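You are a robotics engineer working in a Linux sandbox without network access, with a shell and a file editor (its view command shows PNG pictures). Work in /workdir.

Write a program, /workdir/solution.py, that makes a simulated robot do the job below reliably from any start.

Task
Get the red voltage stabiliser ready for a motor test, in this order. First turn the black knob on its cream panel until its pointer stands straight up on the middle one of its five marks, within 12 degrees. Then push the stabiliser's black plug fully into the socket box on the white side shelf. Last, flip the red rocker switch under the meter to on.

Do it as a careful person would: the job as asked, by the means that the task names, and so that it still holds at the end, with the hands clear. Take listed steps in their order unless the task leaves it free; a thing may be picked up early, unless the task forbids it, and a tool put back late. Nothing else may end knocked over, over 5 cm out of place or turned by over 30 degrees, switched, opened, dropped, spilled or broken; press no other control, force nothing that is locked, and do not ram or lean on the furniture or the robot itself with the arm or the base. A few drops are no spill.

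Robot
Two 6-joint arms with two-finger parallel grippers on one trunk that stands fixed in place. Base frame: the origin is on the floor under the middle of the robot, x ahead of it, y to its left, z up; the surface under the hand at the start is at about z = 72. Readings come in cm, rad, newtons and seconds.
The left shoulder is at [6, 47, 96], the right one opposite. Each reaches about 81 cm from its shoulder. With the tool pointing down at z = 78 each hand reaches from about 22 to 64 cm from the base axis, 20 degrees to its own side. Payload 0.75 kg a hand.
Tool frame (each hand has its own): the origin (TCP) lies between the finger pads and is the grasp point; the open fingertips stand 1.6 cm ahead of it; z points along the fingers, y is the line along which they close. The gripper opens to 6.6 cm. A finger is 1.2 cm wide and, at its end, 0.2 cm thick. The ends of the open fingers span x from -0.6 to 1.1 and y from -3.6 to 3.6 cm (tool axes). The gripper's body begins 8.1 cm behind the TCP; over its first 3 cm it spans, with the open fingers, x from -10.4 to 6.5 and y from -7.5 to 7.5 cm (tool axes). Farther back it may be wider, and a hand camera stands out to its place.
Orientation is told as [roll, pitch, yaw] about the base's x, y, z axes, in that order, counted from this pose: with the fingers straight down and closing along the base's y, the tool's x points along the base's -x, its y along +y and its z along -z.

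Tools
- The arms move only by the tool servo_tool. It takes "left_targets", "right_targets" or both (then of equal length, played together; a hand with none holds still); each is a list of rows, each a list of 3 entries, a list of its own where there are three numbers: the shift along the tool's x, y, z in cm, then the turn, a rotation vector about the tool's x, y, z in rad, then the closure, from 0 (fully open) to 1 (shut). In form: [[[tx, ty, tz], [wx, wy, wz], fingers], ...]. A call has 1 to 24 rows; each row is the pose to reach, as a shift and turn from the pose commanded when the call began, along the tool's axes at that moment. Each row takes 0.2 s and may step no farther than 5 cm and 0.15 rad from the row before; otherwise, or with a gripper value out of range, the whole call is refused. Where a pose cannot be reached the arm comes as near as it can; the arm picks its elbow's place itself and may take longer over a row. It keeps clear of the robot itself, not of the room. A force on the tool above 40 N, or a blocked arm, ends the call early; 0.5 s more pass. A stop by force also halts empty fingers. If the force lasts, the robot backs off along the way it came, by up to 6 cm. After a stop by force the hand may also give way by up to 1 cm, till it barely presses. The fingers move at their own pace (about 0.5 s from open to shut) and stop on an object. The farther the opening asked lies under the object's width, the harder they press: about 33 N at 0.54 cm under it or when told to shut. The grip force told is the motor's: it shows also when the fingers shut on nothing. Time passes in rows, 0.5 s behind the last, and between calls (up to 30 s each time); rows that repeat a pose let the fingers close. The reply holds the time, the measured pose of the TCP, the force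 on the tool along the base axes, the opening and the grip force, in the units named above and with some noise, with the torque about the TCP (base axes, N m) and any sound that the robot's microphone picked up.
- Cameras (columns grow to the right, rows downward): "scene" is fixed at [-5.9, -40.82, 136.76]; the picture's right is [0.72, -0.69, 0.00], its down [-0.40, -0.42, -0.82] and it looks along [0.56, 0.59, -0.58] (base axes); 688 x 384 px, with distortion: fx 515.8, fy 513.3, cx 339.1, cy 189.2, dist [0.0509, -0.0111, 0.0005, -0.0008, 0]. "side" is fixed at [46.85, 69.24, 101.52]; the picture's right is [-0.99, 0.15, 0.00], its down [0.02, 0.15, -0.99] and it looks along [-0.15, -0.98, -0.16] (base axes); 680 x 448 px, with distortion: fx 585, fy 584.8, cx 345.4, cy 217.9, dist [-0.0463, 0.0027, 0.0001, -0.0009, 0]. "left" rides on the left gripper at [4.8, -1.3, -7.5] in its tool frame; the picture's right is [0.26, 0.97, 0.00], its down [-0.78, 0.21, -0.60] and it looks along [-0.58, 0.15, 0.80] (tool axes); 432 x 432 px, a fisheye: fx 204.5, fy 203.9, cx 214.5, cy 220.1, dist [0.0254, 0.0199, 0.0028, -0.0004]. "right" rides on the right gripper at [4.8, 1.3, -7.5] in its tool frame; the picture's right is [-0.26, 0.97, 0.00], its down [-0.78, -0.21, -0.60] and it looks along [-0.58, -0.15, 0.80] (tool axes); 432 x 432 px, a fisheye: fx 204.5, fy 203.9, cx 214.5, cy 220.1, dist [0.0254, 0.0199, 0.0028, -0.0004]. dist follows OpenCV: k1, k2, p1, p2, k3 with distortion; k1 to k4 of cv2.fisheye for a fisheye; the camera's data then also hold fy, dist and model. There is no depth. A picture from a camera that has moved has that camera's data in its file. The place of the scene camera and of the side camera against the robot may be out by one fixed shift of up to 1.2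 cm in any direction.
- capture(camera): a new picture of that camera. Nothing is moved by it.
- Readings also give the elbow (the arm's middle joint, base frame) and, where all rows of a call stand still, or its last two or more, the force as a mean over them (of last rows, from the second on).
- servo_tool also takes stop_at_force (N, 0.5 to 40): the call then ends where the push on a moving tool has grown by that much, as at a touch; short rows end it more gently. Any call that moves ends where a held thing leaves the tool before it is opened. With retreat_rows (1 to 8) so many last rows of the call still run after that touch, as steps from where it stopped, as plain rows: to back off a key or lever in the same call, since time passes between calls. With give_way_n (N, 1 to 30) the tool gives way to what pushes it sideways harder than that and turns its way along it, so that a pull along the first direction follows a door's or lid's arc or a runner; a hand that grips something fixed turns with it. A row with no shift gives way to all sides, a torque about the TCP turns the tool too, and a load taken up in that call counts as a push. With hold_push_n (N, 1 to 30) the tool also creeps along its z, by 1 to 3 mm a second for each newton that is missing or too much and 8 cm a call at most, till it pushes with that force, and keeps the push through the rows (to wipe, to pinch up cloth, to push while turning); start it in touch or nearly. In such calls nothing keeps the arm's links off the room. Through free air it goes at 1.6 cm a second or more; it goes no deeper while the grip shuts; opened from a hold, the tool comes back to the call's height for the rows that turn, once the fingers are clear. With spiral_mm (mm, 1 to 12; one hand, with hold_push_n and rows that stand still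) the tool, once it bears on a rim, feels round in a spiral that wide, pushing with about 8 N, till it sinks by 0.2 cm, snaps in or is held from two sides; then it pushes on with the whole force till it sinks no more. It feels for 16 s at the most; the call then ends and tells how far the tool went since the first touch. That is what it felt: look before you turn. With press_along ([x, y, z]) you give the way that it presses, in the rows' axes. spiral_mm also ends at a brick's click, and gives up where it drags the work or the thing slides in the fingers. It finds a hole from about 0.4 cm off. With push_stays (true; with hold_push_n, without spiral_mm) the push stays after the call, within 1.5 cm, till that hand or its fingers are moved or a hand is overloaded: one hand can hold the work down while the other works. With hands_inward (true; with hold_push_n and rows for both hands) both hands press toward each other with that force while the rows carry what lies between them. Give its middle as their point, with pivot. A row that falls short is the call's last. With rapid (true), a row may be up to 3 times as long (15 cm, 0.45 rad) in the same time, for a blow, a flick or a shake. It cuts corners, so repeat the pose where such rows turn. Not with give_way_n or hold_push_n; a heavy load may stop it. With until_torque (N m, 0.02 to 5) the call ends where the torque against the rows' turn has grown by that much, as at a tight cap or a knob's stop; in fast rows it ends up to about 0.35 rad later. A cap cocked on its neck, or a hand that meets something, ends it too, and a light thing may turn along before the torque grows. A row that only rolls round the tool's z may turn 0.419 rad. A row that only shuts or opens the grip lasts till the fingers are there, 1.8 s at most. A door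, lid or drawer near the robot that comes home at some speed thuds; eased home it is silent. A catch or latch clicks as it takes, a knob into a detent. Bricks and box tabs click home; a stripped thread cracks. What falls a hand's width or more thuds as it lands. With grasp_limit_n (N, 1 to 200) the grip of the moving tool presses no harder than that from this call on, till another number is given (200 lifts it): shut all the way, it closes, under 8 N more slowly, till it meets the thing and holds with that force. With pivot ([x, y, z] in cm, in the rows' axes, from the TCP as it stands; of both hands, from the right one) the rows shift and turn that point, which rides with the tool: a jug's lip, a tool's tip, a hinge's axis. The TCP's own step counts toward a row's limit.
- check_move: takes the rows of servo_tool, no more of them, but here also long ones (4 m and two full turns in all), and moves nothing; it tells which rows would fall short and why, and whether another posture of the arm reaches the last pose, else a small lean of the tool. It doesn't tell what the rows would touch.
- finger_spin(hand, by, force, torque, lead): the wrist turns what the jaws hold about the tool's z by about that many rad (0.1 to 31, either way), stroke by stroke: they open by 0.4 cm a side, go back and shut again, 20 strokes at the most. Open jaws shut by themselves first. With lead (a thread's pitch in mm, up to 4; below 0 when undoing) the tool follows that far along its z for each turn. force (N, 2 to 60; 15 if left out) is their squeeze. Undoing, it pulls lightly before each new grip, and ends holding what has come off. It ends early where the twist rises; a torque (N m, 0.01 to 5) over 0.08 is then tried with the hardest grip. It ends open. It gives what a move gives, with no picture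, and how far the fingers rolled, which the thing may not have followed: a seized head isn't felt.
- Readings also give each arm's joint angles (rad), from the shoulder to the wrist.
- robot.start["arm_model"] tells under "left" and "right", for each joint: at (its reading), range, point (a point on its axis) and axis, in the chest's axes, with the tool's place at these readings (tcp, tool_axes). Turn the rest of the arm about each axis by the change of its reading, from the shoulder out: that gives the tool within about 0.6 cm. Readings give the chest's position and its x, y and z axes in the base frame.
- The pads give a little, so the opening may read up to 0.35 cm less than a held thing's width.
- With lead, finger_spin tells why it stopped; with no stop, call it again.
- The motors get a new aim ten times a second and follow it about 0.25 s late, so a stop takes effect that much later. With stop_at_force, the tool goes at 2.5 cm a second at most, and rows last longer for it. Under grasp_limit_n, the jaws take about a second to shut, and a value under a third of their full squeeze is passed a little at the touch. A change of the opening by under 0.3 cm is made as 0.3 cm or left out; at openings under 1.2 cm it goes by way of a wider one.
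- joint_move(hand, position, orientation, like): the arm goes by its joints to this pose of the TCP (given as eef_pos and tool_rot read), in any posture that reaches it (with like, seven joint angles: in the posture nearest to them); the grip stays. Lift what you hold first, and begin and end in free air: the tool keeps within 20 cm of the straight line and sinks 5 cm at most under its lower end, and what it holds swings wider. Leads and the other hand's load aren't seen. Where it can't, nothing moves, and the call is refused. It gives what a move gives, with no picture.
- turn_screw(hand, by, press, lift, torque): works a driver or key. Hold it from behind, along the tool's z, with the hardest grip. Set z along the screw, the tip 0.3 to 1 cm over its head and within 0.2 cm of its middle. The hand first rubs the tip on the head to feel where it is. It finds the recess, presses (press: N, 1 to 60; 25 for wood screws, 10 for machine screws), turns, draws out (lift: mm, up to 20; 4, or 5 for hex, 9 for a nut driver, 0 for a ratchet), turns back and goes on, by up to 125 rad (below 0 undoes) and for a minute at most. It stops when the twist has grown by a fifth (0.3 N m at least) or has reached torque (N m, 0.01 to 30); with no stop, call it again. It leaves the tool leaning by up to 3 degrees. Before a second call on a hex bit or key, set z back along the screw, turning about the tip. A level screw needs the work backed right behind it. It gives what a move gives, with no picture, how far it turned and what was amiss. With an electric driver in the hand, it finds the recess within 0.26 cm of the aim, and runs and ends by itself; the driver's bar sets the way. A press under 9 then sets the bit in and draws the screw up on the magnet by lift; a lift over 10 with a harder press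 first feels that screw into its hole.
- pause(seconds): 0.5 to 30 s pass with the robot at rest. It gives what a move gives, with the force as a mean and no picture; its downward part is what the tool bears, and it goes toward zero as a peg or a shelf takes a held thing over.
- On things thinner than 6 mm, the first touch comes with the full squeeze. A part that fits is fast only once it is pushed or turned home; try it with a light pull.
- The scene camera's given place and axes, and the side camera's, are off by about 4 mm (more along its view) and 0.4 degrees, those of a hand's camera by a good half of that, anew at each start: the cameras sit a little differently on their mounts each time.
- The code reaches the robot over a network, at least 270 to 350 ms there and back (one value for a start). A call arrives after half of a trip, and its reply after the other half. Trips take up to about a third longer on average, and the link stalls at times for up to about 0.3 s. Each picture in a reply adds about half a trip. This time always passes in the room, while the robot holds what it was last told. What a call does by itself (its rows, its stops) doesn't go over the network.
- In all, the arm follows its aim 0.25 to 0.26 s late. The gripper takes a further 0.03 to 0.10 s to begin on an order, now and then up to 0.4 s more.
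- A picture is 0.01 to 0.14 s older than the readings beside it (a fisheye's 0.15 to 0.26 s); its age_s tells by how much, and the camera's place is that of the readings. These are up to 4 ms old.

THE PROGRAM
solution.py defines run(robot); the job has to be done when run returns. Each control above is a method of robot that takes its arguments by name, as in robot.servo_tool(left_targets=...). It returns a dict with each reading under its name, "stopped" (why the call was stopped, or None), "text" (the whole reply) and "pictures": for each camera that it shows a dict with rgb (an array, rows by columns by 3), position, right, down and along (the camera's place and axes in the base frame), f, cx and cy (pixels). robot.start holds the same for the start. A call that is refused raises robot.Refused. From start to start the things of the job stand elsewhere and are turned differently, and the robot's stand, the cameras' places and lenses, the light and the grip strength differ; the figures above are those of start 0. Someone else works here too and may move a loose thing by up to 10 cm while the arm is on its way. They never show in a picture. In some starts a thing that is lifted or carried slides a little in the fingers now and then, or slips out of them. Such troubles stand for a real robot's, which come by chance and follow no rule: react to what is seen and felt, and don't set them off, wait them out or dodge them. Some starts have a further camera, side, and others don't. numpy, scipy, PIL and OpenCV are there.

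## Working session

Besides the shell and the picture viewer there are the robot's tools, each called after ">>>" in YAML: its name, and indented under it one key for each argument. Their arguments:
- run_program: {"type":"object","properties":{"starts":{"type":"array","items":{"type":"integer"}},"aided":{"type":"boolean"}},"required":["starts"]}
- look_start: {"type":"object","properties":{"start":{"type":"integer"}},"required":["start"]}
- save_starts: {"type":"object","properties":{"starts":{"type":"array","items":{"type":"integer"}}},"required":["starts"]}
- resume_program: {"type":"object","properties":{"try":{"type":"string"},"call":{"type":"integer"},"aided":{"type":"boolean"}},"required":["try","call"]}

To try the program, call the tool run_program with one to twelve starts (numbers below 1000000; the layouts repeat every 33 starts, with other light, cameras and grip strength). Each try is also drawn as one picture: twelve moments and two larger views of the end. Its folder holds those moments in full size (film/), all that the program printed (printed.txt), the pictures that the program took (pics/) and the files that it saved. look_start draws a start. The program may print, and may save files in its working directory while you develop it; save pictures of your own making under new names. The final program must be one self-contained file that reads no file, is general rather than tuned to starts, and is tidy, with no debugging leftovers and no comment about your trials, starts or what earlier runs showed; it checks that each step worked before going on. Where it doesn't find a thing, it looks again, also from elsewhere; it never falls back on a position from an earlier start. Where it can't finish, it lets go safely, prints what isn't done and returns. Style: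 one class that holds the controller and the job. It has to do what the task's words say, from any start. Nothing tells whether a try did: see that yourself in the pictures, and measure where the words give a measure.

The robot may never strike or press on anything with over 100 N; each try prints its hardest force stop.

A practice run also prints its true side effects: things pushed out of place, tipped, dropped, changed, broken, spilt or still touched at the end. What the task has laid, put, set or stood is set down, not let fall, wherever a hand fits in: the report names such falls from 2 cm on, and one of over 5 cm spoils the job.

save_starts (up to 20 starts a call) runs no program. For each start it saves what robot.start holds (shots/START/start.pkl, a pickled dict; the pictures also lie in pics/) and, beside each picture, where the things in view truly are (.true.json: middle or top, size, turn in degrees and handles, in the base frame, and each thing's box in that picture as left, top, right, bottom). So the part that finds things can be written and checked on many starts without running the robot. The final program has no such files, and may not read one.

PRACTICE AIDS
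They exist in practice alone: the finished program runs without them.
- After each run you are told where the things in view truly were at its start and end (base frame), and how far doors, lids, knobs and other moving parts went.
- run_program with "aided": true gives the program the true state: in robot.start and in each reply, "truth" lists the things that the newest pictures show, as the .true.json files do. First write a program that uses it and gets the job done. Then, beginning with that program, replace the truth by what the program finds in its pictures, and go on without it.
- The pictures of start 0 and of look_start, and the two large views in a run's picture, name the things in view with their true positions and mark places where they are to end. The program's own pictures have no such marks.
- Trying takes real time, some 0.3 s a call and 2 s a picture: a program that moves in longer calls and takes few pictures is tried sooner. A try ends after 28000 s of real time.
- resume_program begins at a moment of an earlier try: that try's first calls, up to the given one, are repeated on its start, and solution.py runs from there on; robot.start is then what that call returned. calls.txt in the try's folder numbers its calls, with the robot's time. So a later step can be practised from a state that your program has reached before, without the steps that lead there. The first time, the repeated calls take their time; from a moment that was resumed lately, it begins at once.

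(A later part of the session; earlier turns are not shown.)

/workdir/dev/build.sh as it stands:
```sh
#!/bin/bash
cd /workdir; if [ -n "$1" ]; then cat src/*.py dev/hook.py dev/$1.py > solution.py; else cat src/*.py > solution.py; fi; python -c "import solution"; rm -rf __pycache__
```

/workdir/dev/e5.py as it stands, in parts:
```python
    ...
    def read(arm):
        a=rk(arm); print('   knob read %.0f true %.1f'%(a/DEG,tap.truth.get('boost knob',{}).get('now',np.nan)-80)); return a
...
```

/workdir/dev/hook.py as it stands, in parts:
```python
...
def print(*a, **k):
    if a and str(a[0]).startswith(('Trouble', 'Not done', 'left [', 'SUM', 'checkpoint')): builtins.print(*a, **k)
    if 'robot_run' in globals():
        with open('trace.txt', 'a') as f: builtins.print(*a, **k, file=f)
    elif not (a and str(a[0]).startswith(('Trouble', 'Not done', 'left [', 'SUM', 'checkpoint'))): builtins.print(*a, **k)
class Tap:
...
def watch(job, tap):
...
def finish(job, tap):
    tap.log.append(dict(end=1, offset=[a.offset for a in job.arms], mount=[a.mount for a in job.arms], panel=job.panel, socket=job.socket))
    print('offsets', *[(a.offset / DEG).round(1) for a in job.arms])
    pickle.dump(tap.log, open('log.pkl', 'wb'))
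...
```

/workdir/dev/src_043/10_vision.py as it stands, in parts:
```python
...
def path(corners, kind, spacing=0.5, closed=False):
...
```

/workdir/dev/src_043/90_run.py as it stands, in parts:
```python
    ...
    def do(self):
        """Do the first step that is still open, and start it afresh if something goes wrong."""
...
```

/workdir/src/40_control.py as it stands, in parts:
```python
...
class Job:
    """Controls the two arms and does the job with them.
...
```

```bash
cd /workdir && python - <<'E'
import glob,os
print([d for d in sorted(glob.glob('runs/*/pics')) if not os.path.exists(d+'/000_side.png')])
print([d for d in sorted(glob.glob('shots/*/pics')) if not glob.glob(d+'/*side.png')])
E
cat > dev/w5.py <<'E'
def run(robot):
    tap=Tap(robot)
    if int(abs(robot.start['left_eef_pos'][0])*100)%2:
        tap.start=dict(robot.start,pictures={k:v for k,v in robot.start['pictures'].items() if k!='side'}); print('SUM no side')
    j=Job(tap); watch(j,tap)
    try: j.do()
    finally:
        finish(j,tap); t=open('trace.txt').read()
        print('SUM',{k:t.count('> '+k) for k in 'turn_knob find_plug confirm_plug restand_plug take_plug push_plug press_rocker'.split()})
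E
dev/build.sh w5
```

```text
['runs/016_start1/pics', 'runs/018_start1/pics', 'runs/019_start1/pics', 'runs/031_start131/pics', 'runs/032_start131/pics', 'runs/034_start131/pics', 'runs/035_start131/pics', 'runs/036_start131/pics', 'runs/038_start215/pics', 'runs/044_start479/pics', 'runs/045_start479/pics', 'runs/046_start479/pics', 'runs/047_start303/pics']
[]
```

>>> run_program:
  starts: [351,352,353,354,355,356,357,358,359,360,361,362]

```text
start 351: the program ran to its end; ended at 229 s after 95 calls; force stops 0; side effects: none; picture: runs/048_start351/film.png
truly, at the start (base frame, cm): boost knob middle [44.1, -19.7, 79.6], turned to 0.0 degrees (shut 0.0, open 160.0); stabiliser plug middle [29.0, -2.7, 74.1], turned -5.0 degrees; socket middle [57.3, 6.4, 72.5], turned 45.0 degrees; stabiliser switch middle [51.9, -11.1, 75.6], turned to -12.0 degrees (shut -12.0, open 12.0); stabiliser cord middle [45.3, -0.4, 74.5]; voltage stabiliser middle [58.6, -26.3, 80.6], turned 50.0 degrees; purple slot pick middle [44.4, -30.2, 73.0], turned 140.0 degrees; bearing cup middle [41.9, -38.0, 72.8], turned 45.0 degrees; wooden tool handle middle [48.3, -36.2, 73.3], turned 146.0 degrees; insulation film square middle [25.2, -39.4, 72.0], its own corners [[26.6, -40.3, 72.0], [26.2, -38.0, 72.0], [23.9, -38.5, 72.0], [24.3, -40.7, 72.0]], 100% lying open; insulation film square middle [27.4, -42.6, 72.0], its own corners [[27.5, -44.3, 72.0], [29.0, -42.6, 72.0], [27.2, -41.0, 72.0], [25.7, -42.7, 72.0]], 100% lying open; insulation film square middle [22.7, -41.9, 72.0], its own corners [[23.7, -43.2, 72.0], [24.0, -40.9, 72.0], [21.6, -40.6, 72.0], [21.4, -42.9, 72.0]], 100% lying open; insulation film square middle [24.8, -45.2, 72.0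], its own corners [[24.5, -46.8, 72.0], [26.4, -45.6, 72.0], [25.2, -43.6, 72.0], [23.2, -44.8, 72.0]], 100% lying open; lighter button middle [50.0, -46.0, 72.6], slid to -0.0 (shut 0.0, open 0.4); capacitor with a cream lead middle [55.7, -41.1, 73.5], turned 146.0 degrees; insulation film square middle [20.1, -44.5, 72.0], its own corners [[20.8, -46.0, 72.0], [21.7, -43.9, 72.0], [19.5, -42.9, 72.0], [18.6, -45.0, 72.0]], 100% lying open
truly, at the end (base frame, cm): boost knob middle [44.1, -19.7, 79.6], turned to 80.0 degrees (shut 0.0, open 160.0); stabiliser plug middle [57.9, 5.7, 73.9], turned 44.0 degrees; socket middle [57.3, 6.4, 72.5], turned 45.0 degrees; stabiliser switch middle [51.9, -11.1, 75.8], turned to 12.0 degrees (shut -12.0, open 12.0); insulation film square middle [25.2, -39.4, 72.0], its own corners [[26.6, -40.3, 72.0], [26.2, -38.0, 72.0], [23.9, -38.5, 72.0], [24.3, -40.7, 72.0]], 100% lying open; insulation film square middle [27.4, -42.6, 72.0], its own corners [[27.5, -44.3, 72.0], [29.0, -42.6, 72.0], [27.2, -41.0, 72.0], [25.7, -42.7, 72.0]], 100% lying open; insulation film square middle [22.7, -41.9, 72.0], its own corners [[23.7, -43.2, 72.0], [24.0, -40.9, 72.0], [21.6, -40.6, 72.0], [21.4, -42.9, 72.0]], 100% lying open; insulation film square middle [24.8, -45.2, 72.0], its own corners [[24.5, -46.8, 72.0], [26.4, -45.6, 72.0], [25.2, -43.6, 72.0], [23.2, -44.8, 72.0]], 100% lying open; insulation film square middle [20.1, -44.5, 72.0], its own corners [[20.8, -46.0, 72.0], [21.7, -43.9, 72.0], [19.5, -42.9, 72.0], [18.6, -45.0, 72.0]], 100% lying open; insulation film square middle [22.3, -47.7, 72.0], its own corners [[21.5, -49.2, 72.0], [23.7, -48.6, 72.0], [23.1, -46.3, 72.0], [20.8, -46.9, 72.0]], 100% lying open; bearing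 cup middle [41.9, -38.0, 72.8], turned 45.0 degrees; ball bearing middle [17.7, -49.2, 72.5], turned 45.0 degrees; ball bearing middle [15.5, -53.0, 72.5], turned 45.0 degrees; purple slot pick middle [44.4, -30.2, 73.0], turned 140.0 degrees; wooden tool handle middle [48.3, -36.2, 73.3], turned 146.0 degrees; small motor rotor middle [44.9, -51.4, 74.0], turned 107.0 degrees
truly, parts that move: boost knob turns from 0 (shut) to 160 (open) degrees: 0 at the start, 0 to 80.5 on the way, 80 at the end; stabiliser switch turns from -12 (shut) to 12 (open) degrees: -12 at the start, -12 to 12 on the way, 12 at the end; lighter button slides from 0 (shut) to 4 (open) mm: -0 at the start, -0 to -0 on the way, -0 at the end; voltmeter needle turns from 0 (shut) to 90 (open) degrees: -0 at the start, -0 to 64.6 on the way, 64.6 at the end
SUM no side
SUM {'turn_knob': 2, 'find_plug': 1, 'confirm_plug': 1, 'restand_plug': 0, 'take_plug': 1, 'push_plug': 1, 'press_rocker': 1}

start 352: the program ran to its end; ended at 249 s after 105 calls; force stops 2, the hardest at 40 N; side effects: none; picture: runs/048_start352/film.png
truly, at the start (base frame, cm): boost knob middle [44.1, -12.6, 79.6], turned to 0.0 degrees (shut 0.0, open 160.0); stabiliser plug middle [42.5, 5.3, 74.0], turned 26.0 degrees; socket middle [57.3, 13.4, 72.5], turned 45.0 degrees; stabiliser switch middle [51.9, -4.0, 75.6], turned to -12.0 degrees (shut -12.0, open 12.0); voltage stabiliser middle [58.6, -19.2, 80.6], turned 50.0 degrees; purple slot pick middle [44.4, -23.1, 73.0], turned 140.0 degrees; bearing cup middle [42.0, -30.9, 72.8], turned 45.0 degrees; insulation film square middle [25.2, -32.3, 72.0], its own corners [[26.6, -33.2, 72.0], [26.2, -31.0, 72.0], [23.9, -31.4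, 72.0], [24.3, -33.7, 72.0]], 100% lying open; wooden tool handle middle [48.3, -29.1, 73.3], turned 146.0 degrees; insulation film square middle [27.4, -35.6, 72.0], its own corners [[27.5, -37.2, 72.0], [29.0, -35.5, 72.0], [27.2, -33.9, 72.0], [25.7, -35.6, 72.0]], 100% lying open; insulation film square middle [22.7, -34.9, 72.0], its own corners [[23.7, -36.1, 72.0], [24.0, -33.9, 72.0], [21.6, -33.6, 72.0], [21.4, -35.9, 72.0]], 100% lying open; insulation film square middle [24.8, -38.1, 72.0], its own corners [[24.5, -39.7, 72.0], [26.4, -38.5, 72.0], [25.2, -36.5, 72.0], [23.2, -37.7, 72.0]], 100% lying open; insulation film square middle [20.2, -37.4, 72.0], its own corners [[20.8, -38.9, 72.0], [21.7, -36.8, 72.0], [19.5, -35.9, 72.0], [18.6, -38.0, 72.0]], 100% lying open; insulation film square middle [22.3, -40.7, 72.0], its own corners [[21.5, -42.1, 72.0], [23.7, -41.5, 72.0], [23.1, -39.2, 72.0], [20.9, -39.8, 72.0]], 100% lying open; stabiliser cord middle [58.5, 0.3, 73.0]; lighter button middle [50.0, -38.9, 72.6], slid to -0.0 (shut 0.0, open 0.4)
truly, at the end (base frame, cm): boost knob middle [44.1, -12.6, 79.6], turned to 80.0 degrees (shut 0.0, open 160.0); stabiliser plug middle [57.9, 12.8, 73.9], turned 44.0 degrees; socket middle [57.3, 13.4, 72.5], turned 45.0 degrees; stabiliser switch middle [51.9, -4.1, 75.8], turned to 12.0 degrees (shut -12.0, open 12.0); insulation film square middle [24.8, -38.1, 72.0], its own corners [[24.5, -39.7, 72.0], [26.4, -38.5, 72.0], [25.2, -36.5, 72.0], [23.2, -37.7, 72.0]], 100% lying open; insulation film square middle [27.4, -35.6, 72.0], its own corners [[27.5, -37.2, 72.0], [29.0, -35.5, 72.0], [27.2, -33.9, 72.0], [25.7, -35.6, 72.0]], 100% lying open; insulation film square middle [22.3, -40.7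, 72.0], its own corners [[21.5, -42.1, 72.0], [23.7, -41.5, 72.0], [23.1, -39.2, 72.0], [20.9, -39.8, 72.0]], 100% lying open; insulation film square middle [22.7, -34.9, 72.0], its own corners [[23.7, -36.1, 72.0], [24.0, -33.9, 72.0], [21.6, -33.6, 72.0], [21.4, -35.9, 72.0]], 100% lying open; insulation film square middle [25.2, -32.3, 72.0], its own corners [[26.6, -33.2, 72.0], [26.2, -31.0, 72.0], [23.9, -31.4, 72.0], [24.3, -33.7, 72.0]], 100% lying open; insulation film square middle [20.2, -37.4, 72.0], its own corners [[20.8, -38.9, 72.0], [21.7, -36.8, 72.0], [19.5, -35.9, 72.0], [18.6, -38.0, 72.0]], 100% lying open; ball bearing middle [17.7, -42.1, 72.5], turned 45.0 degrees; ball bearing middle [15.6, -46.0, 72.5], turned 45.0 degrees; bearing cup middle [42.0, -30.9, 72.8], turned 45.0 degrees; small motor rotor middle [44.9, -44.3, 74.0], turned 107.0 degrees; wooden tool handle middle [48.3, -29.1, 73.3], turned 146.0 degrees; lighter button middle [50.0, -38.9, 72.6], slid to -0.0 (shut 0.0, open 0.4)
truly, parts that move: boost knob turns from 0 (shut) to 160 (open) degrees: 0 at the start, 0 to 80.2 on the way, 80 at the end; stabiliser switch turns from -12 (shut) to 12 (open) degrees: -12 at the start, -12 to 12 on the way, 12 at the end; lighter button slides from 0 (shut) to 4 (open) mm: -0 at the start, -0 to -0 on the way, -0 at the end; voltmeter needle turns from 0 (shut) to 90 (open) degrees: -0 at the start, -0 to 64.6 on the way, 64.6 at the end
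SUM {'turn_knob': 3, 'find_plug': 1, 'confirm_plug': 1, 'restand_plug': 0, 'take_plug': 1, 'push_plug': 1, 'press_rocker': 1}

start 353: the program ran to its end; ended at 236 s after 99 calls; force stops 0; side effects: none; picture: runs/048_start353/film.png
truly, at the start (base frame, cm): boost knob middle [40.5, -16.1, 79.6], turned to 0.0 degrees (shut 0.0, open 160.0); stabiliser plug middle [36.4, -4.5, 74.0], turned -75.0 degrees; socket middle [53.7, 9.9, 72.5], turned 45.0 degrees; stabiliser switch middle [48.4, -7.6, 75.6], turned to -12.0 degrees (shut -12.0, open 12.0); voltage stabiliser middle [55.1, -22.8, 80.6], turned 50.0 degrees; purple slot pick middle [40.9, -26.6, 73.0], turned 140.0 degrees; wooden tool handle middle [44.7, -32.6, 73.3], turned 146.0 degrees; bearing cup middle [38.4, -34.5, 72.8], turned 45.0 degrees; stabiliser cord middle [48.7, -5.9, 74.0]; insulation film square middle [21.7, -35.9, 72.0], its own corners [[23.1, -36.8, 72.0], [22.7, -34.5, 72.0], [20.3, -34.9, 72.0], [20.7, -37.2, 72.0]], 100% lying open; insulation film square middle [23.8, -39.1, 72.0], its own corners [[24.0, -40.8, 72.0], [25.5, -39.0, 72.0], [23.7, -37.5, 72.0], [22.2, -39.2, 72.0]], 100% lying open; capacitor with a cream lead middle [52.2, -37.6, 73.5], turned 146.0 degrees; insulation film square middle [19.2, -38.4, 72.0], its own corners [[20.2, -39.7, 72.0], [20.5, -37.4, 72.0], [18.1, -37.1, 72.0], [17.8, -39.4, 72.0]], 100% lying open; gas lighter middle [50.2, -42.7, 72.6], turned 7.0 degrees; insulation film square middle [21.3, -41.7, 72.0], its own corners [[20.9, -43.3, 72.0], [22.9, -42.1, 72.0], [21.6, -40.0, 72.0], [19.7, -41.2, 72.0]], 100% lying open; small motor rotor middle [41.4, -47.9, 74.0], turned 107.0 degrees
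truly, at the end (base frame, cm): boost knob middle [40.5, -16.1, 79.6], turned to 80.0 degrees (shut 0.0, open 160.0); stabiliser plug middle [53.1, 10.6, 73.9], turned -136.0 degrees; socket middle [53.7, 9.9, 72.5], turned 45.0 degrees; stabiliser switch middle [48.4, -7.6, 75.8], turned to 12.0 degrees (shut -12.0, open 12.0); insulation film square middle [23.8, -39.1, 72.0], its own corners [[24.0, -40.8, 72.0], [25.5, -39.0, 72.0], [23.7, -37.5, 72.0], [22.2, -39.2, 72.0]], 100% lying open; insulation film square middle [21.7, -35.9, 72.0], its own corners [[23.1, -36.8, 72.0], [22.7, -34.5, 72.0], [20.3, -34.9, 72.0], [20.7, -37.2, 72.0]], 100% lying open; insulation film square middle [21.3, -41.7, 72.0], its own corners [[20.9, -43.3, 72.0], [22.9, -42.1, 72.0], [21.6, -40.0, 72.0], [19.7, -41.2, 72.0]], 100% lying open; insulation film square middle [19.2, -38.4, 72.0], its own corners [[20.2, -39.7, 72.0], [20.5, -37.4, 72.0], [18.1, -37.1, 72.0], [17.8, -39.4, 72.0]], 100% lying open; bearing cup middle [38.4, -34.5, 72.8], turned 45.0 degrees; insulation film square middle [18.7, -44.2, 72.0], its own corners [[17.9, -45.7, 72.0], [20.2, -45.1, 72.0], [19.5, -42.7, 72.0], [17.3, -43.3, 72.0]], 100% lying open; insulation film square middle [16.6, -40.9, 72.0], its own corners [[17.2, -42.5, 72.0], [18.2, -40.4, 72.0], [16.0, -39.4, 72.0], [15.0, -41.5, 72.0]], 100% lying open; ball bearing middle [14.1, -45.7, 72.5], turned 45.0 degrees; small motor rotor middle [41.4, -47.9, 74.0], turned 107.0 degrees; wooden tool handle middle [44.7, -32.6, 73.3], turned 146.0 degrees; purple slot pick middle [40.9, -26.6, 73.0], turned 140.0 degrees; voltage stabiliser middle [55.1, -22.8, 80.6], turned 50.0 degrees
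truly, parts that move: boost knob turns from 0 (shut) to 160 (open) degrees: 0 at the start, 0 to 81.6 on the way, 80 at the end; stabiliser switch turns from -12 (shut) to 12 (open) degrees: -12 at the start, -12 to 12 on the way, 12 at the end; voltmeter needle turns from 0 (shut) to 90 (open) degrees: -0 at the start, -0 to 64.6 on the way, 64.6 at the end
SUM no side
SUM {'turn_knob': 2, 'find_plug': 1, 'confirm_plug': 1, 'restand_plug': 0, 'take_plug': 1, 'push_plug': 1, 'press_rocker': 1}

start 354: the program ran to its end; ended at 236 s after 95 calls; force stops 1, the hardest at 40 N; side effects: none; picture: runs/048_start354/film.png
truly, at the start (base frame, cm): boost knob middle [44.1, -19.7, 79.6], turned to 0.0 degrees (shut 0.0, open 160.0); stabiliser plug middle [33.6, 2.9, 74.0], turned 121.0 degrees; socket middle [57.3, 6.4, 72.5], turned 45.0 degrees; stabiliser switch middle [51.9, -11.1, 75.6], turned to -12.0 degrees (shut -12.0, open 12.0); stabiliser cord middle [53.6, 5.6, 71.7]; voltage stabiliser middle [58.6, -26.3, 80.6], turned 50.0 degrees; purple slot pick middle [44.4, -30.2, 73.0], turned 140.0 degrees; bearing cup middle [41.9, -38.0, 72.8], turned 45.0 degrees; wooden tool handle middle [48.3, -36.2, 73.3], turned 146.0 degrees; insulation film square middle [25.2, -39.4, 72.0], its own corners [[26.6, -40.3, 72.0], [26.2, -38.0, 72.0], [23.9, -38.5, 72.0], [24.3, -40.7, 72.0]], 100% lying open; insulation film square middle [27.4, -42.6, 72.0], its own corners [[27.5, -44.3, 72.0], [29.0, -42.6, 72.0], [27.2, -41.0, 72.0], [25.7, -42.7, 72.0]], 100% lying open; insulation film square middle [22.7, -41.9, 72.0], its own corners [[23.7, -43.2, 72.0], [24.0, -40.9, 72.0], [21.6, -40.6, 72.0], [21.4, -42.9, 72.0]], 100%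 lying open; insulation film square middle [24.8, -45.2, 72.0], its own corners [[24.5, -46.8, 72.0], [26.4, -45.6, 72.0], [25.2, -43.6, 72.0], [23.2, -44.8, 72.0]], 100% lying open; capacitor with a cream lead middle [55.7, -41.1, 73.5], turned 146.0 degrees; insulation film square middle [20.1, -44.5, 72.0], its own corners [[20.8, -46.0, 72.0], [21.7, -43.9, 72.0], [19.5, -42.9, 72.0], [18.6, -45.0, 72.0]], 100% lying open; gas lighter middle [53.7, -46.2, 72.6], turned 7.0 degrees
truly, at the end (base frame, cm): boost knob middle [44.1, -19.7, 79.6], turned to 80.0 degrees (shut 0.0, open 160.0); stabiliser plug middle [56.6, 7.0, 73.9], turned -135.0 degrees; socket middle [57.3, 6.4, 72.5], turned 45.0 degrees; stabiliser switch middle [51.9, -11.1, 75.8], turned to 12.0 degrees (shut -12.0, open 12.0); insulation film square middle [25.2, -39.4, 72.0], its own corners [[26.6, -40.3, 72.0], [26.2, -38.0, 72.0], [23.9, -38.5, 72.0], [24.3, -40.7, 72.0]], 100% lying open; insulation film square middle [27.4, -42.6, 72.0], its own corners [[27.5, -44.3, 72.0], [29.0, -42.6, 72.0], [27.2, -41.0, 72.0], [25.7, -42.7, 72.0]], 100% lying open; insulation film square middle [22.7, -41.9, 72.0], its own corners [[23.7, -43.2, 72.0], [24.0, -40.9, 72.0], [21.6, -40.6, 72.0], [21.4, -42.9, 72.0]], 100% lying open; insulation film square middle [24.8, -45.2, 72.0], its own corners [[24.5, -46.8, 72.0], [26.4, -45.6, 72.0], [25.2, -43.6, 72.0], [23.2, -44.8, 72.0]], 100% lying open; insulation film square middle [20.1, -44.5, 72.0], its own corners [[20.8, -46.0, 72.0], [21.7, -43.9, 72.0], [19.5, -42.9, 72.0], [18.6, -45.0, 72.0]], 100% lying open; insulation film square middle [22.3, -47.7, 72.0], its own corners [[21.5, -49.2, 72.0], [23.7, -48.6, 72.0], [23.1, -46.3, 72.0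], [20.8, -46.9, 72.0]], 100% lying open; bearing cup middle [41.9, -38.0, 72.8], turned 45.0 degrees; ball bearing middle [17.7, -49.2, 72.5], turned 45.0 degrees; ball bearing middle [15.5, -53.0, 72.5], turned 45.0 degrees; purple slot pick middle [44.4, -30.2, 73.0], turned 140.0 degrees; wooden tool handle middle [48.3, -36.2, 73.3], turned 146.0 degrees; small motor rotor middle [44.9, -51.4, 74.0], turned 107.0 degrees
truly, parts that move: boost knob turns from 0 (shut) to 160 (open) degrees: 0 at the start, 0 to 80.3 on the way, 80 at the end; stabiliser switch turns from -12 (shut) to 12 (open) degrees: -12 at the start, -12 to 12 on the way, 12 at the end; voltmeter needle turns from 0 (shut) to 90 (open) degrees: -0 at the start, -0 to 64.6 on the way, 64.6 at the end
SUM {'turn_knob': 2, 'find_plug': 1, 'confirm_plug': 1, 'restand_plug': 0, 'take_plug': 1, 'push_plug': 1, 'press_rocker': 1}

start 355: the program ran to its end; ended at 229 s after 93 calls; force stops 0; side effects: none; picture: runs/048_start355/film.png
truly, at the start (base frame, cm): boost knob middle [40.5, -23.2, 79.6], turned to 0.0 degrees (shut 0.0, open 160.0); stabiliser plug middle [33.0, 2.1, 74.0], turned 164.0 degrees; socket middle [53.7, 2.8, 72.5], turned 45.0 degrees; stabiliser switch middle [48.4, -14.6, 75.6], turned to -12.0 degrees (shut -12.0, open 12.0); voltage stabiliser middle [55.1, -29.9, 80.6], turned 50.0 degrees; purple slot pick middle [40.9, -33.7, 73.0], turned 140.0 degrees; wooden tool handle middle [44.7, -39.7, 73.3], turned 146.0 degrees; bearing cup middle [38.4, -41.5, 72.8], turned 45.0 degrees; capacitor with a cream lead middle [52.2, -44.7, 73.5], turned 146.0 degrees; steel pin middle [41.5, -47.6, 72.1], turned 45.0 degrees; lighter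 button middle [46.4, -49.5, 72.6], slid to -0.0 (shut 0.0, open 0.4); stabiliser cord middle [50.0, 3.7, 71.6]; gas lighter middle [50.2, -49.7, 72.6], turned 7.0 degrees; small counter wheel middle [72.0, -46.6, 86.4], turned to 0.0 degrees (shut 0.0, open 360.0); binding string middle [59.2, -46.5, 72.1]; sandpaper piece middle [51.3, -51.8, 72.0], its own corners [[49.6, -52.5, 72.0], [53.2, -52.3, 72.0], [53.1, -51.1, 72.0], [49.5, -51.2, 72.0]], 100% lying open
truly, at the end (base frame, cm): boost knob middle [40.5, -23.2, 79.6], turned to 80.0 degrees (shut 0.0, open 160.0); stabiliser plug middle [53.1, 3.5, 73.9], turned -134.0 degrees; socket middle [53.7, 2.8, 72.5], turned 45.0 degrees; stabiliser switch middle [48.4, -14.6, 75.8], turned to 12.0 degrees (shut -12.0, open 12.0); insulation film square middle [21.7, -42.9, 72.0], its own corners [[23.1, -43.8, 72.0], [22.7, -41.6, 72.0], [20.3, -42.0, 72.0], [20.7, -44.3, 72.0]], 100% lying open; insulation film square middle [23.8, -46.2, 72.0], its own corners [[24.0, -47.8, 72.0], [25.5, -46.1, 72.0], [23.7, -44.5, 72.0], [22.2, -46.3, 72.0]], 100% lying open; bearing cup middle [38.4, -41.5, 72.8], turned 45.0 degrees; insulation film square middle [19.2, -45.5, 72.0], its own corners [[20.2, -46.8, 72.0], [20.5, -44.5, 72.0], [18.1, -44.2, 72.0], [17.8, -46.5, 72.0]], 100% lying open; insulation film square middle [21.3, -48.7, 72.0], its own corners [[20.9, -50.4, 72.0], [22.9, -49.1, 72.0], [21.6, -47.1, 72.0], [19.7, -48.3, 72.0]], 100% lying open; purple slot pick middle [40.9, -33.7, 73.0], turned 140.0 degrees; insulation film square middle [16.6, -48.0, 72.0], its own corners [[17.2, -49.6, 72.0], [18.2, -47.5, 72.0], [16.0, -46.5, 72.0], [15.0, -48.6, 72.0]], 100% lying open; wooden tool handle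 middle [44.7, -39.7, 73.3], turned 146.0 degrees; insulation film square middle [18.7, -51.3, 72.0], its own corners [[17.9, -52.7, 72.0], [20.1, -52.1, 72.0], [19.5, -49.8, 72.0], [17.3, -50.4, 72.0]], 100% lying open; steel pin middle [41.5, -47.6, 72.1], turned 45.0 degrees; voltage stabiliser middle [55.1, -29.9, 80.6], turned 50.0 degrees; ball bearing middle [14.1, -52.8, 72.5], turned 45.0 degrees
truly, parts that move: boost knob turns from 0 (shut) to 160 (open) degrees: 0 at the start, 0 to 80.5 on the way, 80 at the end; stabiliser switch turns from -12 (shut) to 12 (open) degrees: -12 at the start, -12 to 12 on the way, 12 at the end; lighter button slides from 0 (shut) to 4 (open) mm: -0 at the start, -0 to -0 on the way, -0 at the end; small counter wheel turns from 0 (shut) to 360 (open) degrees: 0 at the start, 0 to 0 on the way, 0 at the end; voltmeter needle turns from 0 (shut) to 90 (open) degrees: -0 at the start, -0 to 64.6 on the way, 64.6 at the end
SUM no side
SUM {'turn_knob': 2, 'find_plug': 1, 'confirm_plug': 1, 'restand_plug': 0, 'take_plug': 1, 'push_plug': 1, 'press_rocker': 1}

start 356: the program ran to its end; ended at 244 s after 99 calls; force stops 0; side effects: none; picture: runs/048_start356/film.png
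truly, at the start (base frame, cm): boost knob middle [40.5, -16.1, 79.6], turned to 0.0 degrees (shut 0.0, open 160.0); stabiliser plug middle [32.5, -5.9, 74.0], turned 178.0 degrees; socket middle [53.7, 9.9, 72.5], turned 45.0 degrees; stabiliser switch middle [48.4, -7.6, 75.6], turned to -12.0 degrees (shut -12.0, open 12.0); voltage stabiliser middle [55.1, -22.8, 80.6], turned 50.0 degrees; purple slot pick middle [40.9, -26.6, 73.0], turned 140.0 degrees; bearing cup middle [38.4, -34.5, 72.8], turned 45.0 degrees; wooden tool handle middle [44.7, -32.6, 73.3], turned 146.0 degrees; insulation film square middle [21.7, -35.9, 72.0], its own corners [[23.1, -36.8, 72.0], [22.7, -34.5, 72.0], [20.3, -34.9, 72.0], [20.7, -37.2, 72.0]], 100% lying open; stabiliser cord middle [47.5, 6.3, 73.0]; insulation film square middle [23.8, -39.1, 72.0], its own corners [[24.0, -40.8, 72.0], [25.5, -39.0, 72.0], [23.7, -37.5, 72.0], [22.2, -39.2, 72.0]], 100% lying open; insulation film square middle [19.2, -38.4, 72.0], its own corners [[20.2, -39.7, 72.0], [20.5, -37.4, 72.0], [18.1, -37.1, 72.0], [17.8, -39.4, 72.0]], 100% lying open; capacitor with a cream lead middle [52.2, -37.6, 73.5], turned 146.0 degrees; insulation film square middle [21.3, -41.7, 72.0], its own corners [[20.9, -43.3, 72.0], [22.9, -42.1, 72.0], [21.6, -40.0, 72.0], [19.7, -41.2, 72.0]], 100% lying open; gas lighter middle [50.2, -42.7, 72.6], turned 7.0 degrees; small motor rotor middle [41.4, -47.9, 74.0], turned 107.0 degrees
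truly, at the end (base frame, cm): boost knob middle [40.5, -16.1, 79.6], turned to 80.0 degrees (shut 0.0, open 160.0); stabiliser plug middle [53.1, 10.5, 73.9], turned -134.0 degrees; socket middle [53.7, 9.9, 72.5], turned 45.0 degrees; stabiliser switch middle [48.4, -7.6, 75.8], turned to 12.0 degrees (shut -12.0, open 12.0); insulation film square middle [23.8, -39.1, 72.0], its own corners [[24.0, -40.8, 72.0], [25.5, -39.0, 72.0], [23.7, -37.5, 72.0], [22.2, -39.2, 72.0]], 100% lying open; insulation film square middle [21.7, -35.9, 72.0], its own corners [[23.1, -36.8, 72.0], [22.7, -34.5, 72.0], [20.3, -34.9, 72.0], [20.7, -37.2, 72.0]], 100% lying open; insulation film square middle [21.3, -41.7, 72.0], its own corners [[20.9, -43.3, 72.0], [22.9, -42.1, 72.0], [21.6, -40.0, 72.0], [19.7, -41.2, 72.0]], 100% lying open; insulation film square middle [19.2, -38.4, 72.0], its own corners [[20.2, -39.7, 72.0], [20.5, -37.4, 72.0], [18.1, -37.1, 72.0], [17.8, -39.4, 72.0]], 100% lying open; bearing cup middle [38.4, -34.5, 72.8], turned 45.0 degrees; insulation film square middle [18.7, -44.2, 72.0], its own corners [[17.9, -45.7, 72.0], [20.2, -45.1, 72.0], [19.5, -42.7, 72.0], [17.3, -43.3, 72.0]], 100% lying open; insulation film square middle [16.6, -40.9, 72.0], its own corners [[17.2, -42.5, 72.0], [18.2, -40.4, 72.0], [16.0, -39.4, 72.0], [15.0, -41.5, 72.0]], 100% lying open; ball bearing middle [14.1, -45.7, 72.5], turned 45.0 degrees; small motor rotor middle [41.4, -47.9, 74.0], turned 107.0 degrees; wooden tool handle middle [44.7, -32.6, 73.3], turned 146.0 degrees; purple slot pick middle [40.9, -26.6, 73.0], turned 140.0 degrees; ball bearing middle [12.0, -49.5, 72.5], turned 45.0 degrees
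truly, parts that move: boost knob turns from 0 (shut) to 160 (open) degrees: 0 at the start, 0 to 80.1 on the way, 80 at the end; stabiliser switch turns from -12 (shut) to 12 (open) degrees: -12 at the start, -12 to 12 on the way, 12 at the end; voltmeter needle turns from 0 (shut) to 90 (open) degrees: -0 at the start, -0 to 64.6 on the way, 64.6 at the end
SUM no side
SUM {'turn_knob': 2, 'find_plug': 1, 'confirm_plug': 1, 'restand_plug': 0, 'take_plug': 1, 'push_plug': 1, 'press_rocker': 1}

start 357: the program ran to its end; ended at 220 s after 92 calls; force stops 0; side effects: none; picture: runs/048_start357/film.png
truly, at the start (base frame, cm): boost knob middle [40.5, -23.2, 79.6], turned to 0.0 degrees (shut 0.0, open 160.0); stabiliser plug middle [33.0, 3.2, 74.0], turned 110.0 degrees; socket middle [53.7, 2.8, 72.5], turned 45.0 degrees; stabiliser switch middle [48.4, -14.6, 75.6], turned to -12.0 degrees (shut -12.0, open 12.0); stabiliser cord middle [52.6, 1.8, 72.3]; voltage stabiliser middle [55.1, -29.9, 80.6], turned 50.0 degrees; purple slot pick middle [40.9, -33.7, 73.0], turned 140.0 degrees; wooden tool handle middle [44.7, -39.7, 73.3], turned 146.0 degrees; bearing cup middle [38.4, -41.5, 72.8], turned 45.0 degrees; capacitor with a cream lead middle [52.2, -44.7, 73.5], turned 146.0 degrees; insulation film square middle [21.7, -42.9, 72.0], its own corners [[23.1, -43.8, 72.0], [22.7, -41.6, 72.0], [20.3, -42.0, 72.0], [20.7, -44.3, 72.0]], 100% lying open; insulation film square middle [23.8, -46.2, 72.0], its own corners [[24.0, -47.8, 72.0], [25.5, -46.1, 72.0], [23.7, -44.5, 72.0], [22.2, -46.3, 72.0]], 100% lying open; gas lighter middle [50.2, -49.7, 72.6], turned 7.0 degrees; small motor rotor middle [41.4, -55.0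, 74.0], turned 107.0 degrees; insulation film square middle [19.2, -45.5, 72.0], its own corners [[20.2, -46.8, 72.0], [20.5, -44.5, 72.0], [18.1, -44.2, 72.0], [17.8, -46.5, 72.0]], 100% lying open; insulation film square middle [21.3, -48.7, 72.0], its own corners [[20.9, -50.4, 72.0], [22.9, -49.1, 72.0], [21.6, -47.1, 72.0], [19.7, -48.3, 72.0]], 100% lying open
truly, at the end (base frame, cm): boost knob middle [40.5, -23.2, 79.6], turned to 80.0 degrees (shut 0.0, open 160.0); stabiliser plug middle [54.4, 2.1, 73.9], turned 45.0 degrees; socket middle [53.7, 2.8, 72.5], turned 45.0 degrees; stabiliser switch middle [48.4, -14.6, 75.8], turned to 12.0 degrees (shut -12.0, open 12.0); insulation film square middle [21.7, -42.9, 72.0], its own corners [[23.1, -43.8, 72.0], [22.7, -41.6, 72.0], [20.3, -42.0, 72.0], [20.7, -44.3, 72.0]], 100% lying open; bearing cup middle [38.4, -41.5, 72.8], turned 45.0 degrees; insulation film square middle [23.8, -46.2, 72.0], its own corners [[24.0, -47.8, 72.0], [25.5, -46.1, 72.0], [23.7, -44.5, 72.0], [22.2, -46.3, 72.0]], 100% lying open; insulation film square middle [19.2, -45.5, 72.0], its own corners [[20.2, -46.8, 72.0], [20.5, -44.5, 72.0], [18.1, -44.2, 72.0], [17.8, -46.5, 72.0]], 100% lying open; insulation film square middle [21.3, -48.7, 72.0], its own corners [[20.9, -50.4, 72.0], [22.9, -49.1, 72.0], [21.6, -47.1, 72.0], [19.7, -48.3, 72.0]], 100% lying open; purple slot pick middle [40.9, -33.7, 73.0], turned 140.0 degrees; wooden tool handle middle [44.7, -39.7, 73.3], turned 146.0 degrees; insulation film square middle [16.6, -48.0, 72.0], its own corners [[17.2, -49.6, 72.0], [18.2, -47.5, 72.0], [16.0, -46.5, 72.0], [15.0, -48.6, 72.0]], 100% lying open; insulation film square middle [18.7, -51.3, 72.0],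 its own corners [[17.9, -52.7, 72.0], [20.1, -52.1, 72.0], [19.5, -49.8, 72.0], [17.3, -50.4, 72.0]], 100% lying open; voltage stabiliser middle [55.1, -29.9, 80.6], turned 50.0 degrees; ball bearing middle [14.1, -52.8, 72.5], turned 45.0 degrees; small motor rotor middle [41.4, -55.0, 74.0], turned 107.0 degrees
truly, parts that move: boost knob turns from 0 (shut) to 160 (open) degrees: 0 at the start, 0 to 80.7 on the way, 80 at the end; stabiliser switch turns from -12 (shut) to 12 (open) degrees: -12 at the start, -12 to 12 on the way, 12 at the end; spindle clamp disc slides from 0 (shut) to 90 (open) mm: 0 at the start, 0 to 0 on the way, 0 at the end; voltmeter needle turns from 0 (shut) to 90 (open) degrees: -0 at the start, -0 to 64.6 on the way, 64.6 at the end; small counter wheel turns from 0 (shut) to 360 (open) degrees: 0 at the start, 0 to 0 on the way, 0 at the end
SUM {'turn_knob': 2, 'find_plug': 1, 'confirm_plug': 1, 'restand_plug': 0, 'take_plug': 1, 'push_plug': 1, 'press_rocker': 1}

start 358: the program ran to its end; ended at 236 s after 97 calls; force stops 0; side effects: none; picture: runs/048_start358/film.png
truly, at the start (base frame, cm): boost knob middle [40.5, -16.1, 79.6], turned to 0.0 degrees (shut 0.0, open 160.0); stabiliser plug middle [36.7, -5.5, 74.0], turned 2.0 degrees; socket middle [53.7, 9.9, 72.5], turned 45.0 degrees; stabiliser switch middle [48.4, -7.5, 75.6], turned to -12.0 degrees (shut -12.0, open 12.0); voltage stabiliser middle [55.1, -22.8, 80.6], turned 50.0 degrees; stabiliser cord middle [51.5, -6.8, 74.3]; purple slot pick middle [40.9, -26.6, 73.0], turned 140.0 degrees; bearing cup middle [38.4, -34.5, 72.8], turned 45.0 degrees; wooden tool handle middle [44.7, -32.6, 73.3], turned 146.0 degrees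; insulation film square middle [21.7, -35.8, 72.0], its own corners [[23.1, -36.8, 72.0], [22.7, -34.5, 72.0], [20.3, -34.9, 72.0], [20.7, -37.2, 72.0]], 100% lying open; insulation film square middle [23.8, -39.1, 72.0], its own corners [[24.0, -40.8, 72.0], [25.5, -39.0, 72.0], [23.7, -37.4, 72.0], [22.2, -39.2, 72.0]], 100% lying open; insulation film square middle [19.2, -38.4, 72.0], its own corners [[20.2, -39.7, 72.0], [20.5, -37.4, 72.0], [18.1, -37.1, 72.0], [17.8, -39.4, 72.0]], 100% lying open; insulation film square middle [21.3, -41.6, 72.0], its own corners [[20.9, -43.3, 72.0], [22.9, -42.1, 72.0], [21.6, -40.0, 72.0], [19.7, -41.2, 72.0]], 100% lying open; insulation film square middle [16.6, -40.9, 72.0], its own corners [[17.2, -42.5, 72.0], [18.2, -40.4, 72.0], [16.0, -39.4, 72.0], [15.1, -41.5, 72.0]], 100% lying open; capacitor with a cream lead middle [52.2, -37.6, 73.5], turned 146.0 degrees; insulation film square middle [18.7, -44.2, 72.0], its own corners [[17.9, -45.7, 72.0], [20.2, -45.1, 72.0], [19.5, -42.7, 72.0], [17.3, -43.3, 72.0]], 100% lying open
truly, at the end (base frame, cm): boost knob middle [40.5, -16.1, 79.6], turned to 80.0 degrees (shut 0.0, open 160.0); stabiliser plug middle [54.4, 9.2, 73.9], turned 45.0 degrees; socket middle [53.7, 9.9, 72.5], turned 45.0 degrees; stabiliser switch middle [48.4, -7.6, 75.8], turned to 12.0 degrees (shut -12.0, open 12.0); insulation film square middle [23.8, -39.1, 72.0], its own corners [[24.0, -40.8, 72.0], [25.5, -39.0, 72.0], [23.7, -37.4, 72.0], [22.2, -39.2, 72.0]], 100% lying open; insulation film square middle [21.7, -35.8, 72.0], its own corners [[23.1, -36.8, 72.0], [22.7, -34.5, 72.0], [20.3, -34.9, 72.0], [20.7, -37.2, 72.0]], 100% lying open; insulation film square middle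 [21.3, -41.6, 72.0], its own corners [[20.9, -43.3, 72.0], [22.9, -42.1, 72.0], [21.6, -40.0, 72.0], [19.7, -41.2, 72.0]], 100% lying open; insulation film square middle [19.2, -38.4, 72.0], its own corners [[20.2, -39.7, 72.0], [20.5, -37.4, 72.0], [18.1, -37.1, 72.0], [17.8, -39.4, 72.0]], 100% lying open; bearing cup middle [38.4, -34.5, 72.8], turned 45.0 degrees; insulation film square middle [18.7, -44.2, 72.0], its own corners [[17.9, -45.7, 72.0], [20.2, -45.1, 72.0], [19.5, -42.7, 72.0], [17.3, -43.3, 72.0]], 100% lying open; insulation film square middle [16.6, -40.9, 72.0], its own corners [[17.2, -42.5, 72.0], [18.2, -40.4, 72.0], [16.0, -39.4, 72.0], [15.1, -41.5, 72.0]], 100% lying open; small motor rotor middle [41.4, -47.9, 74.0], turned 107.0 degrees; wooden tool handle middle [44.7, -32.6, 73.3], turned 146.0 degrees; purple slot pick middle [40.9, -26.6, 73.0], turned 140.0 degrees; voltage stabiliser middle [55.1, -22.8, 80.6], turned 50.0 degrees; gas lighter middle [50.2, -42.7, 72.6], turned 7.0 degrees
truly, parts that move: boost knob turns from 0 (shut) to 160 (open) degrees: 0 at the start, 0 to 80.2 on the way, 80 at the end; stabiliser switch turns from -12 (shut) to 12 (open) degrees: -12 at the start, -12 to 12 on the way, 12 at the end; voltmeter needle turns from 0 (shut) to 90 (open) degrees: -0 at the start, -0 to 64.6 on the way, 64.6 at the end
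SUM no side
SUM {'turn_knob': 2, 'find_plug': 1, 'confirm_plug': 1, 'restand_plug': 0, 'take_plug': 1, 'push_plug': 1, 'press_rocker': 1}

start 359: the program ran to its end; ended at 230 s after 94 calls; force stops 0; side effects: none; picture: runs/048_start359/film.png
truly, at the start (base frame, cm): boost knob middle [40.5, -16.1, 79.6], turned to 0.0 degrees (shut 0.0, open 160.0); stabiliser plug middle [33.6, -11.6, 74.0], turned -103.0 degrees; socket middle [53.7, 9.9, 72.5], turned 45.0 degrees; stabiliser switch middle [48.4, -7.6, 75.6], turned to -12.0 degrees (shut -12.0, open 12.0); voltage stabiliser middle [55.1, -22.8, 80.6], turned 50.0 degrees; purple slot pick middle [40.9, -26.6, 73.0], turned 140.0 degrees; wooden tool handle middle [44.7, -32.6, 73.3], turned 146.0 degrees; bearing cup middle [38.4, -34.5, 72.8], turned 45.0 degrees; stabiliser cord middle [36.7, 3.8, 72.3]; steel pin middle [41.5, -40.5, 72.1], turned 45.0 degrees; insulation film square middle [21.7, -35.9, 72.0], its own corners [[23.1, -36.8, 72.0], [22.7, -34.5, 72.0], [20.3, -34.9, 72.0], [20.7, -37.2, 72.0]], 100% lying open; insulation film square middle [23.8, -39.1, 72.0], its own corners [[24.0, -40.8, 72.0], [25.5, -39.0, 72.0], [23.7, -37.5, 72.0], [22.2, -39.2, 72.0]], 100% lying open; lighter button middle [46.4, -42.5, 72.6], slid to -0.0 (shut 0.0, open 0.4); capacitor with a cream lead middle [52.2, -37.6, 73.5], turned 146.0 degrees; gas lighter middle [50.2, -42.7, 72.6], turned 7.0 degrees; insulation film square middle [19.2, -38.4, 72.0], its own corners [[20.2, -39.7, 72.0], [20.5, -37.4, 72.0], [18.1, -37.1, 72.0], [17.8, -39.4, 72.0]], 100% lying open
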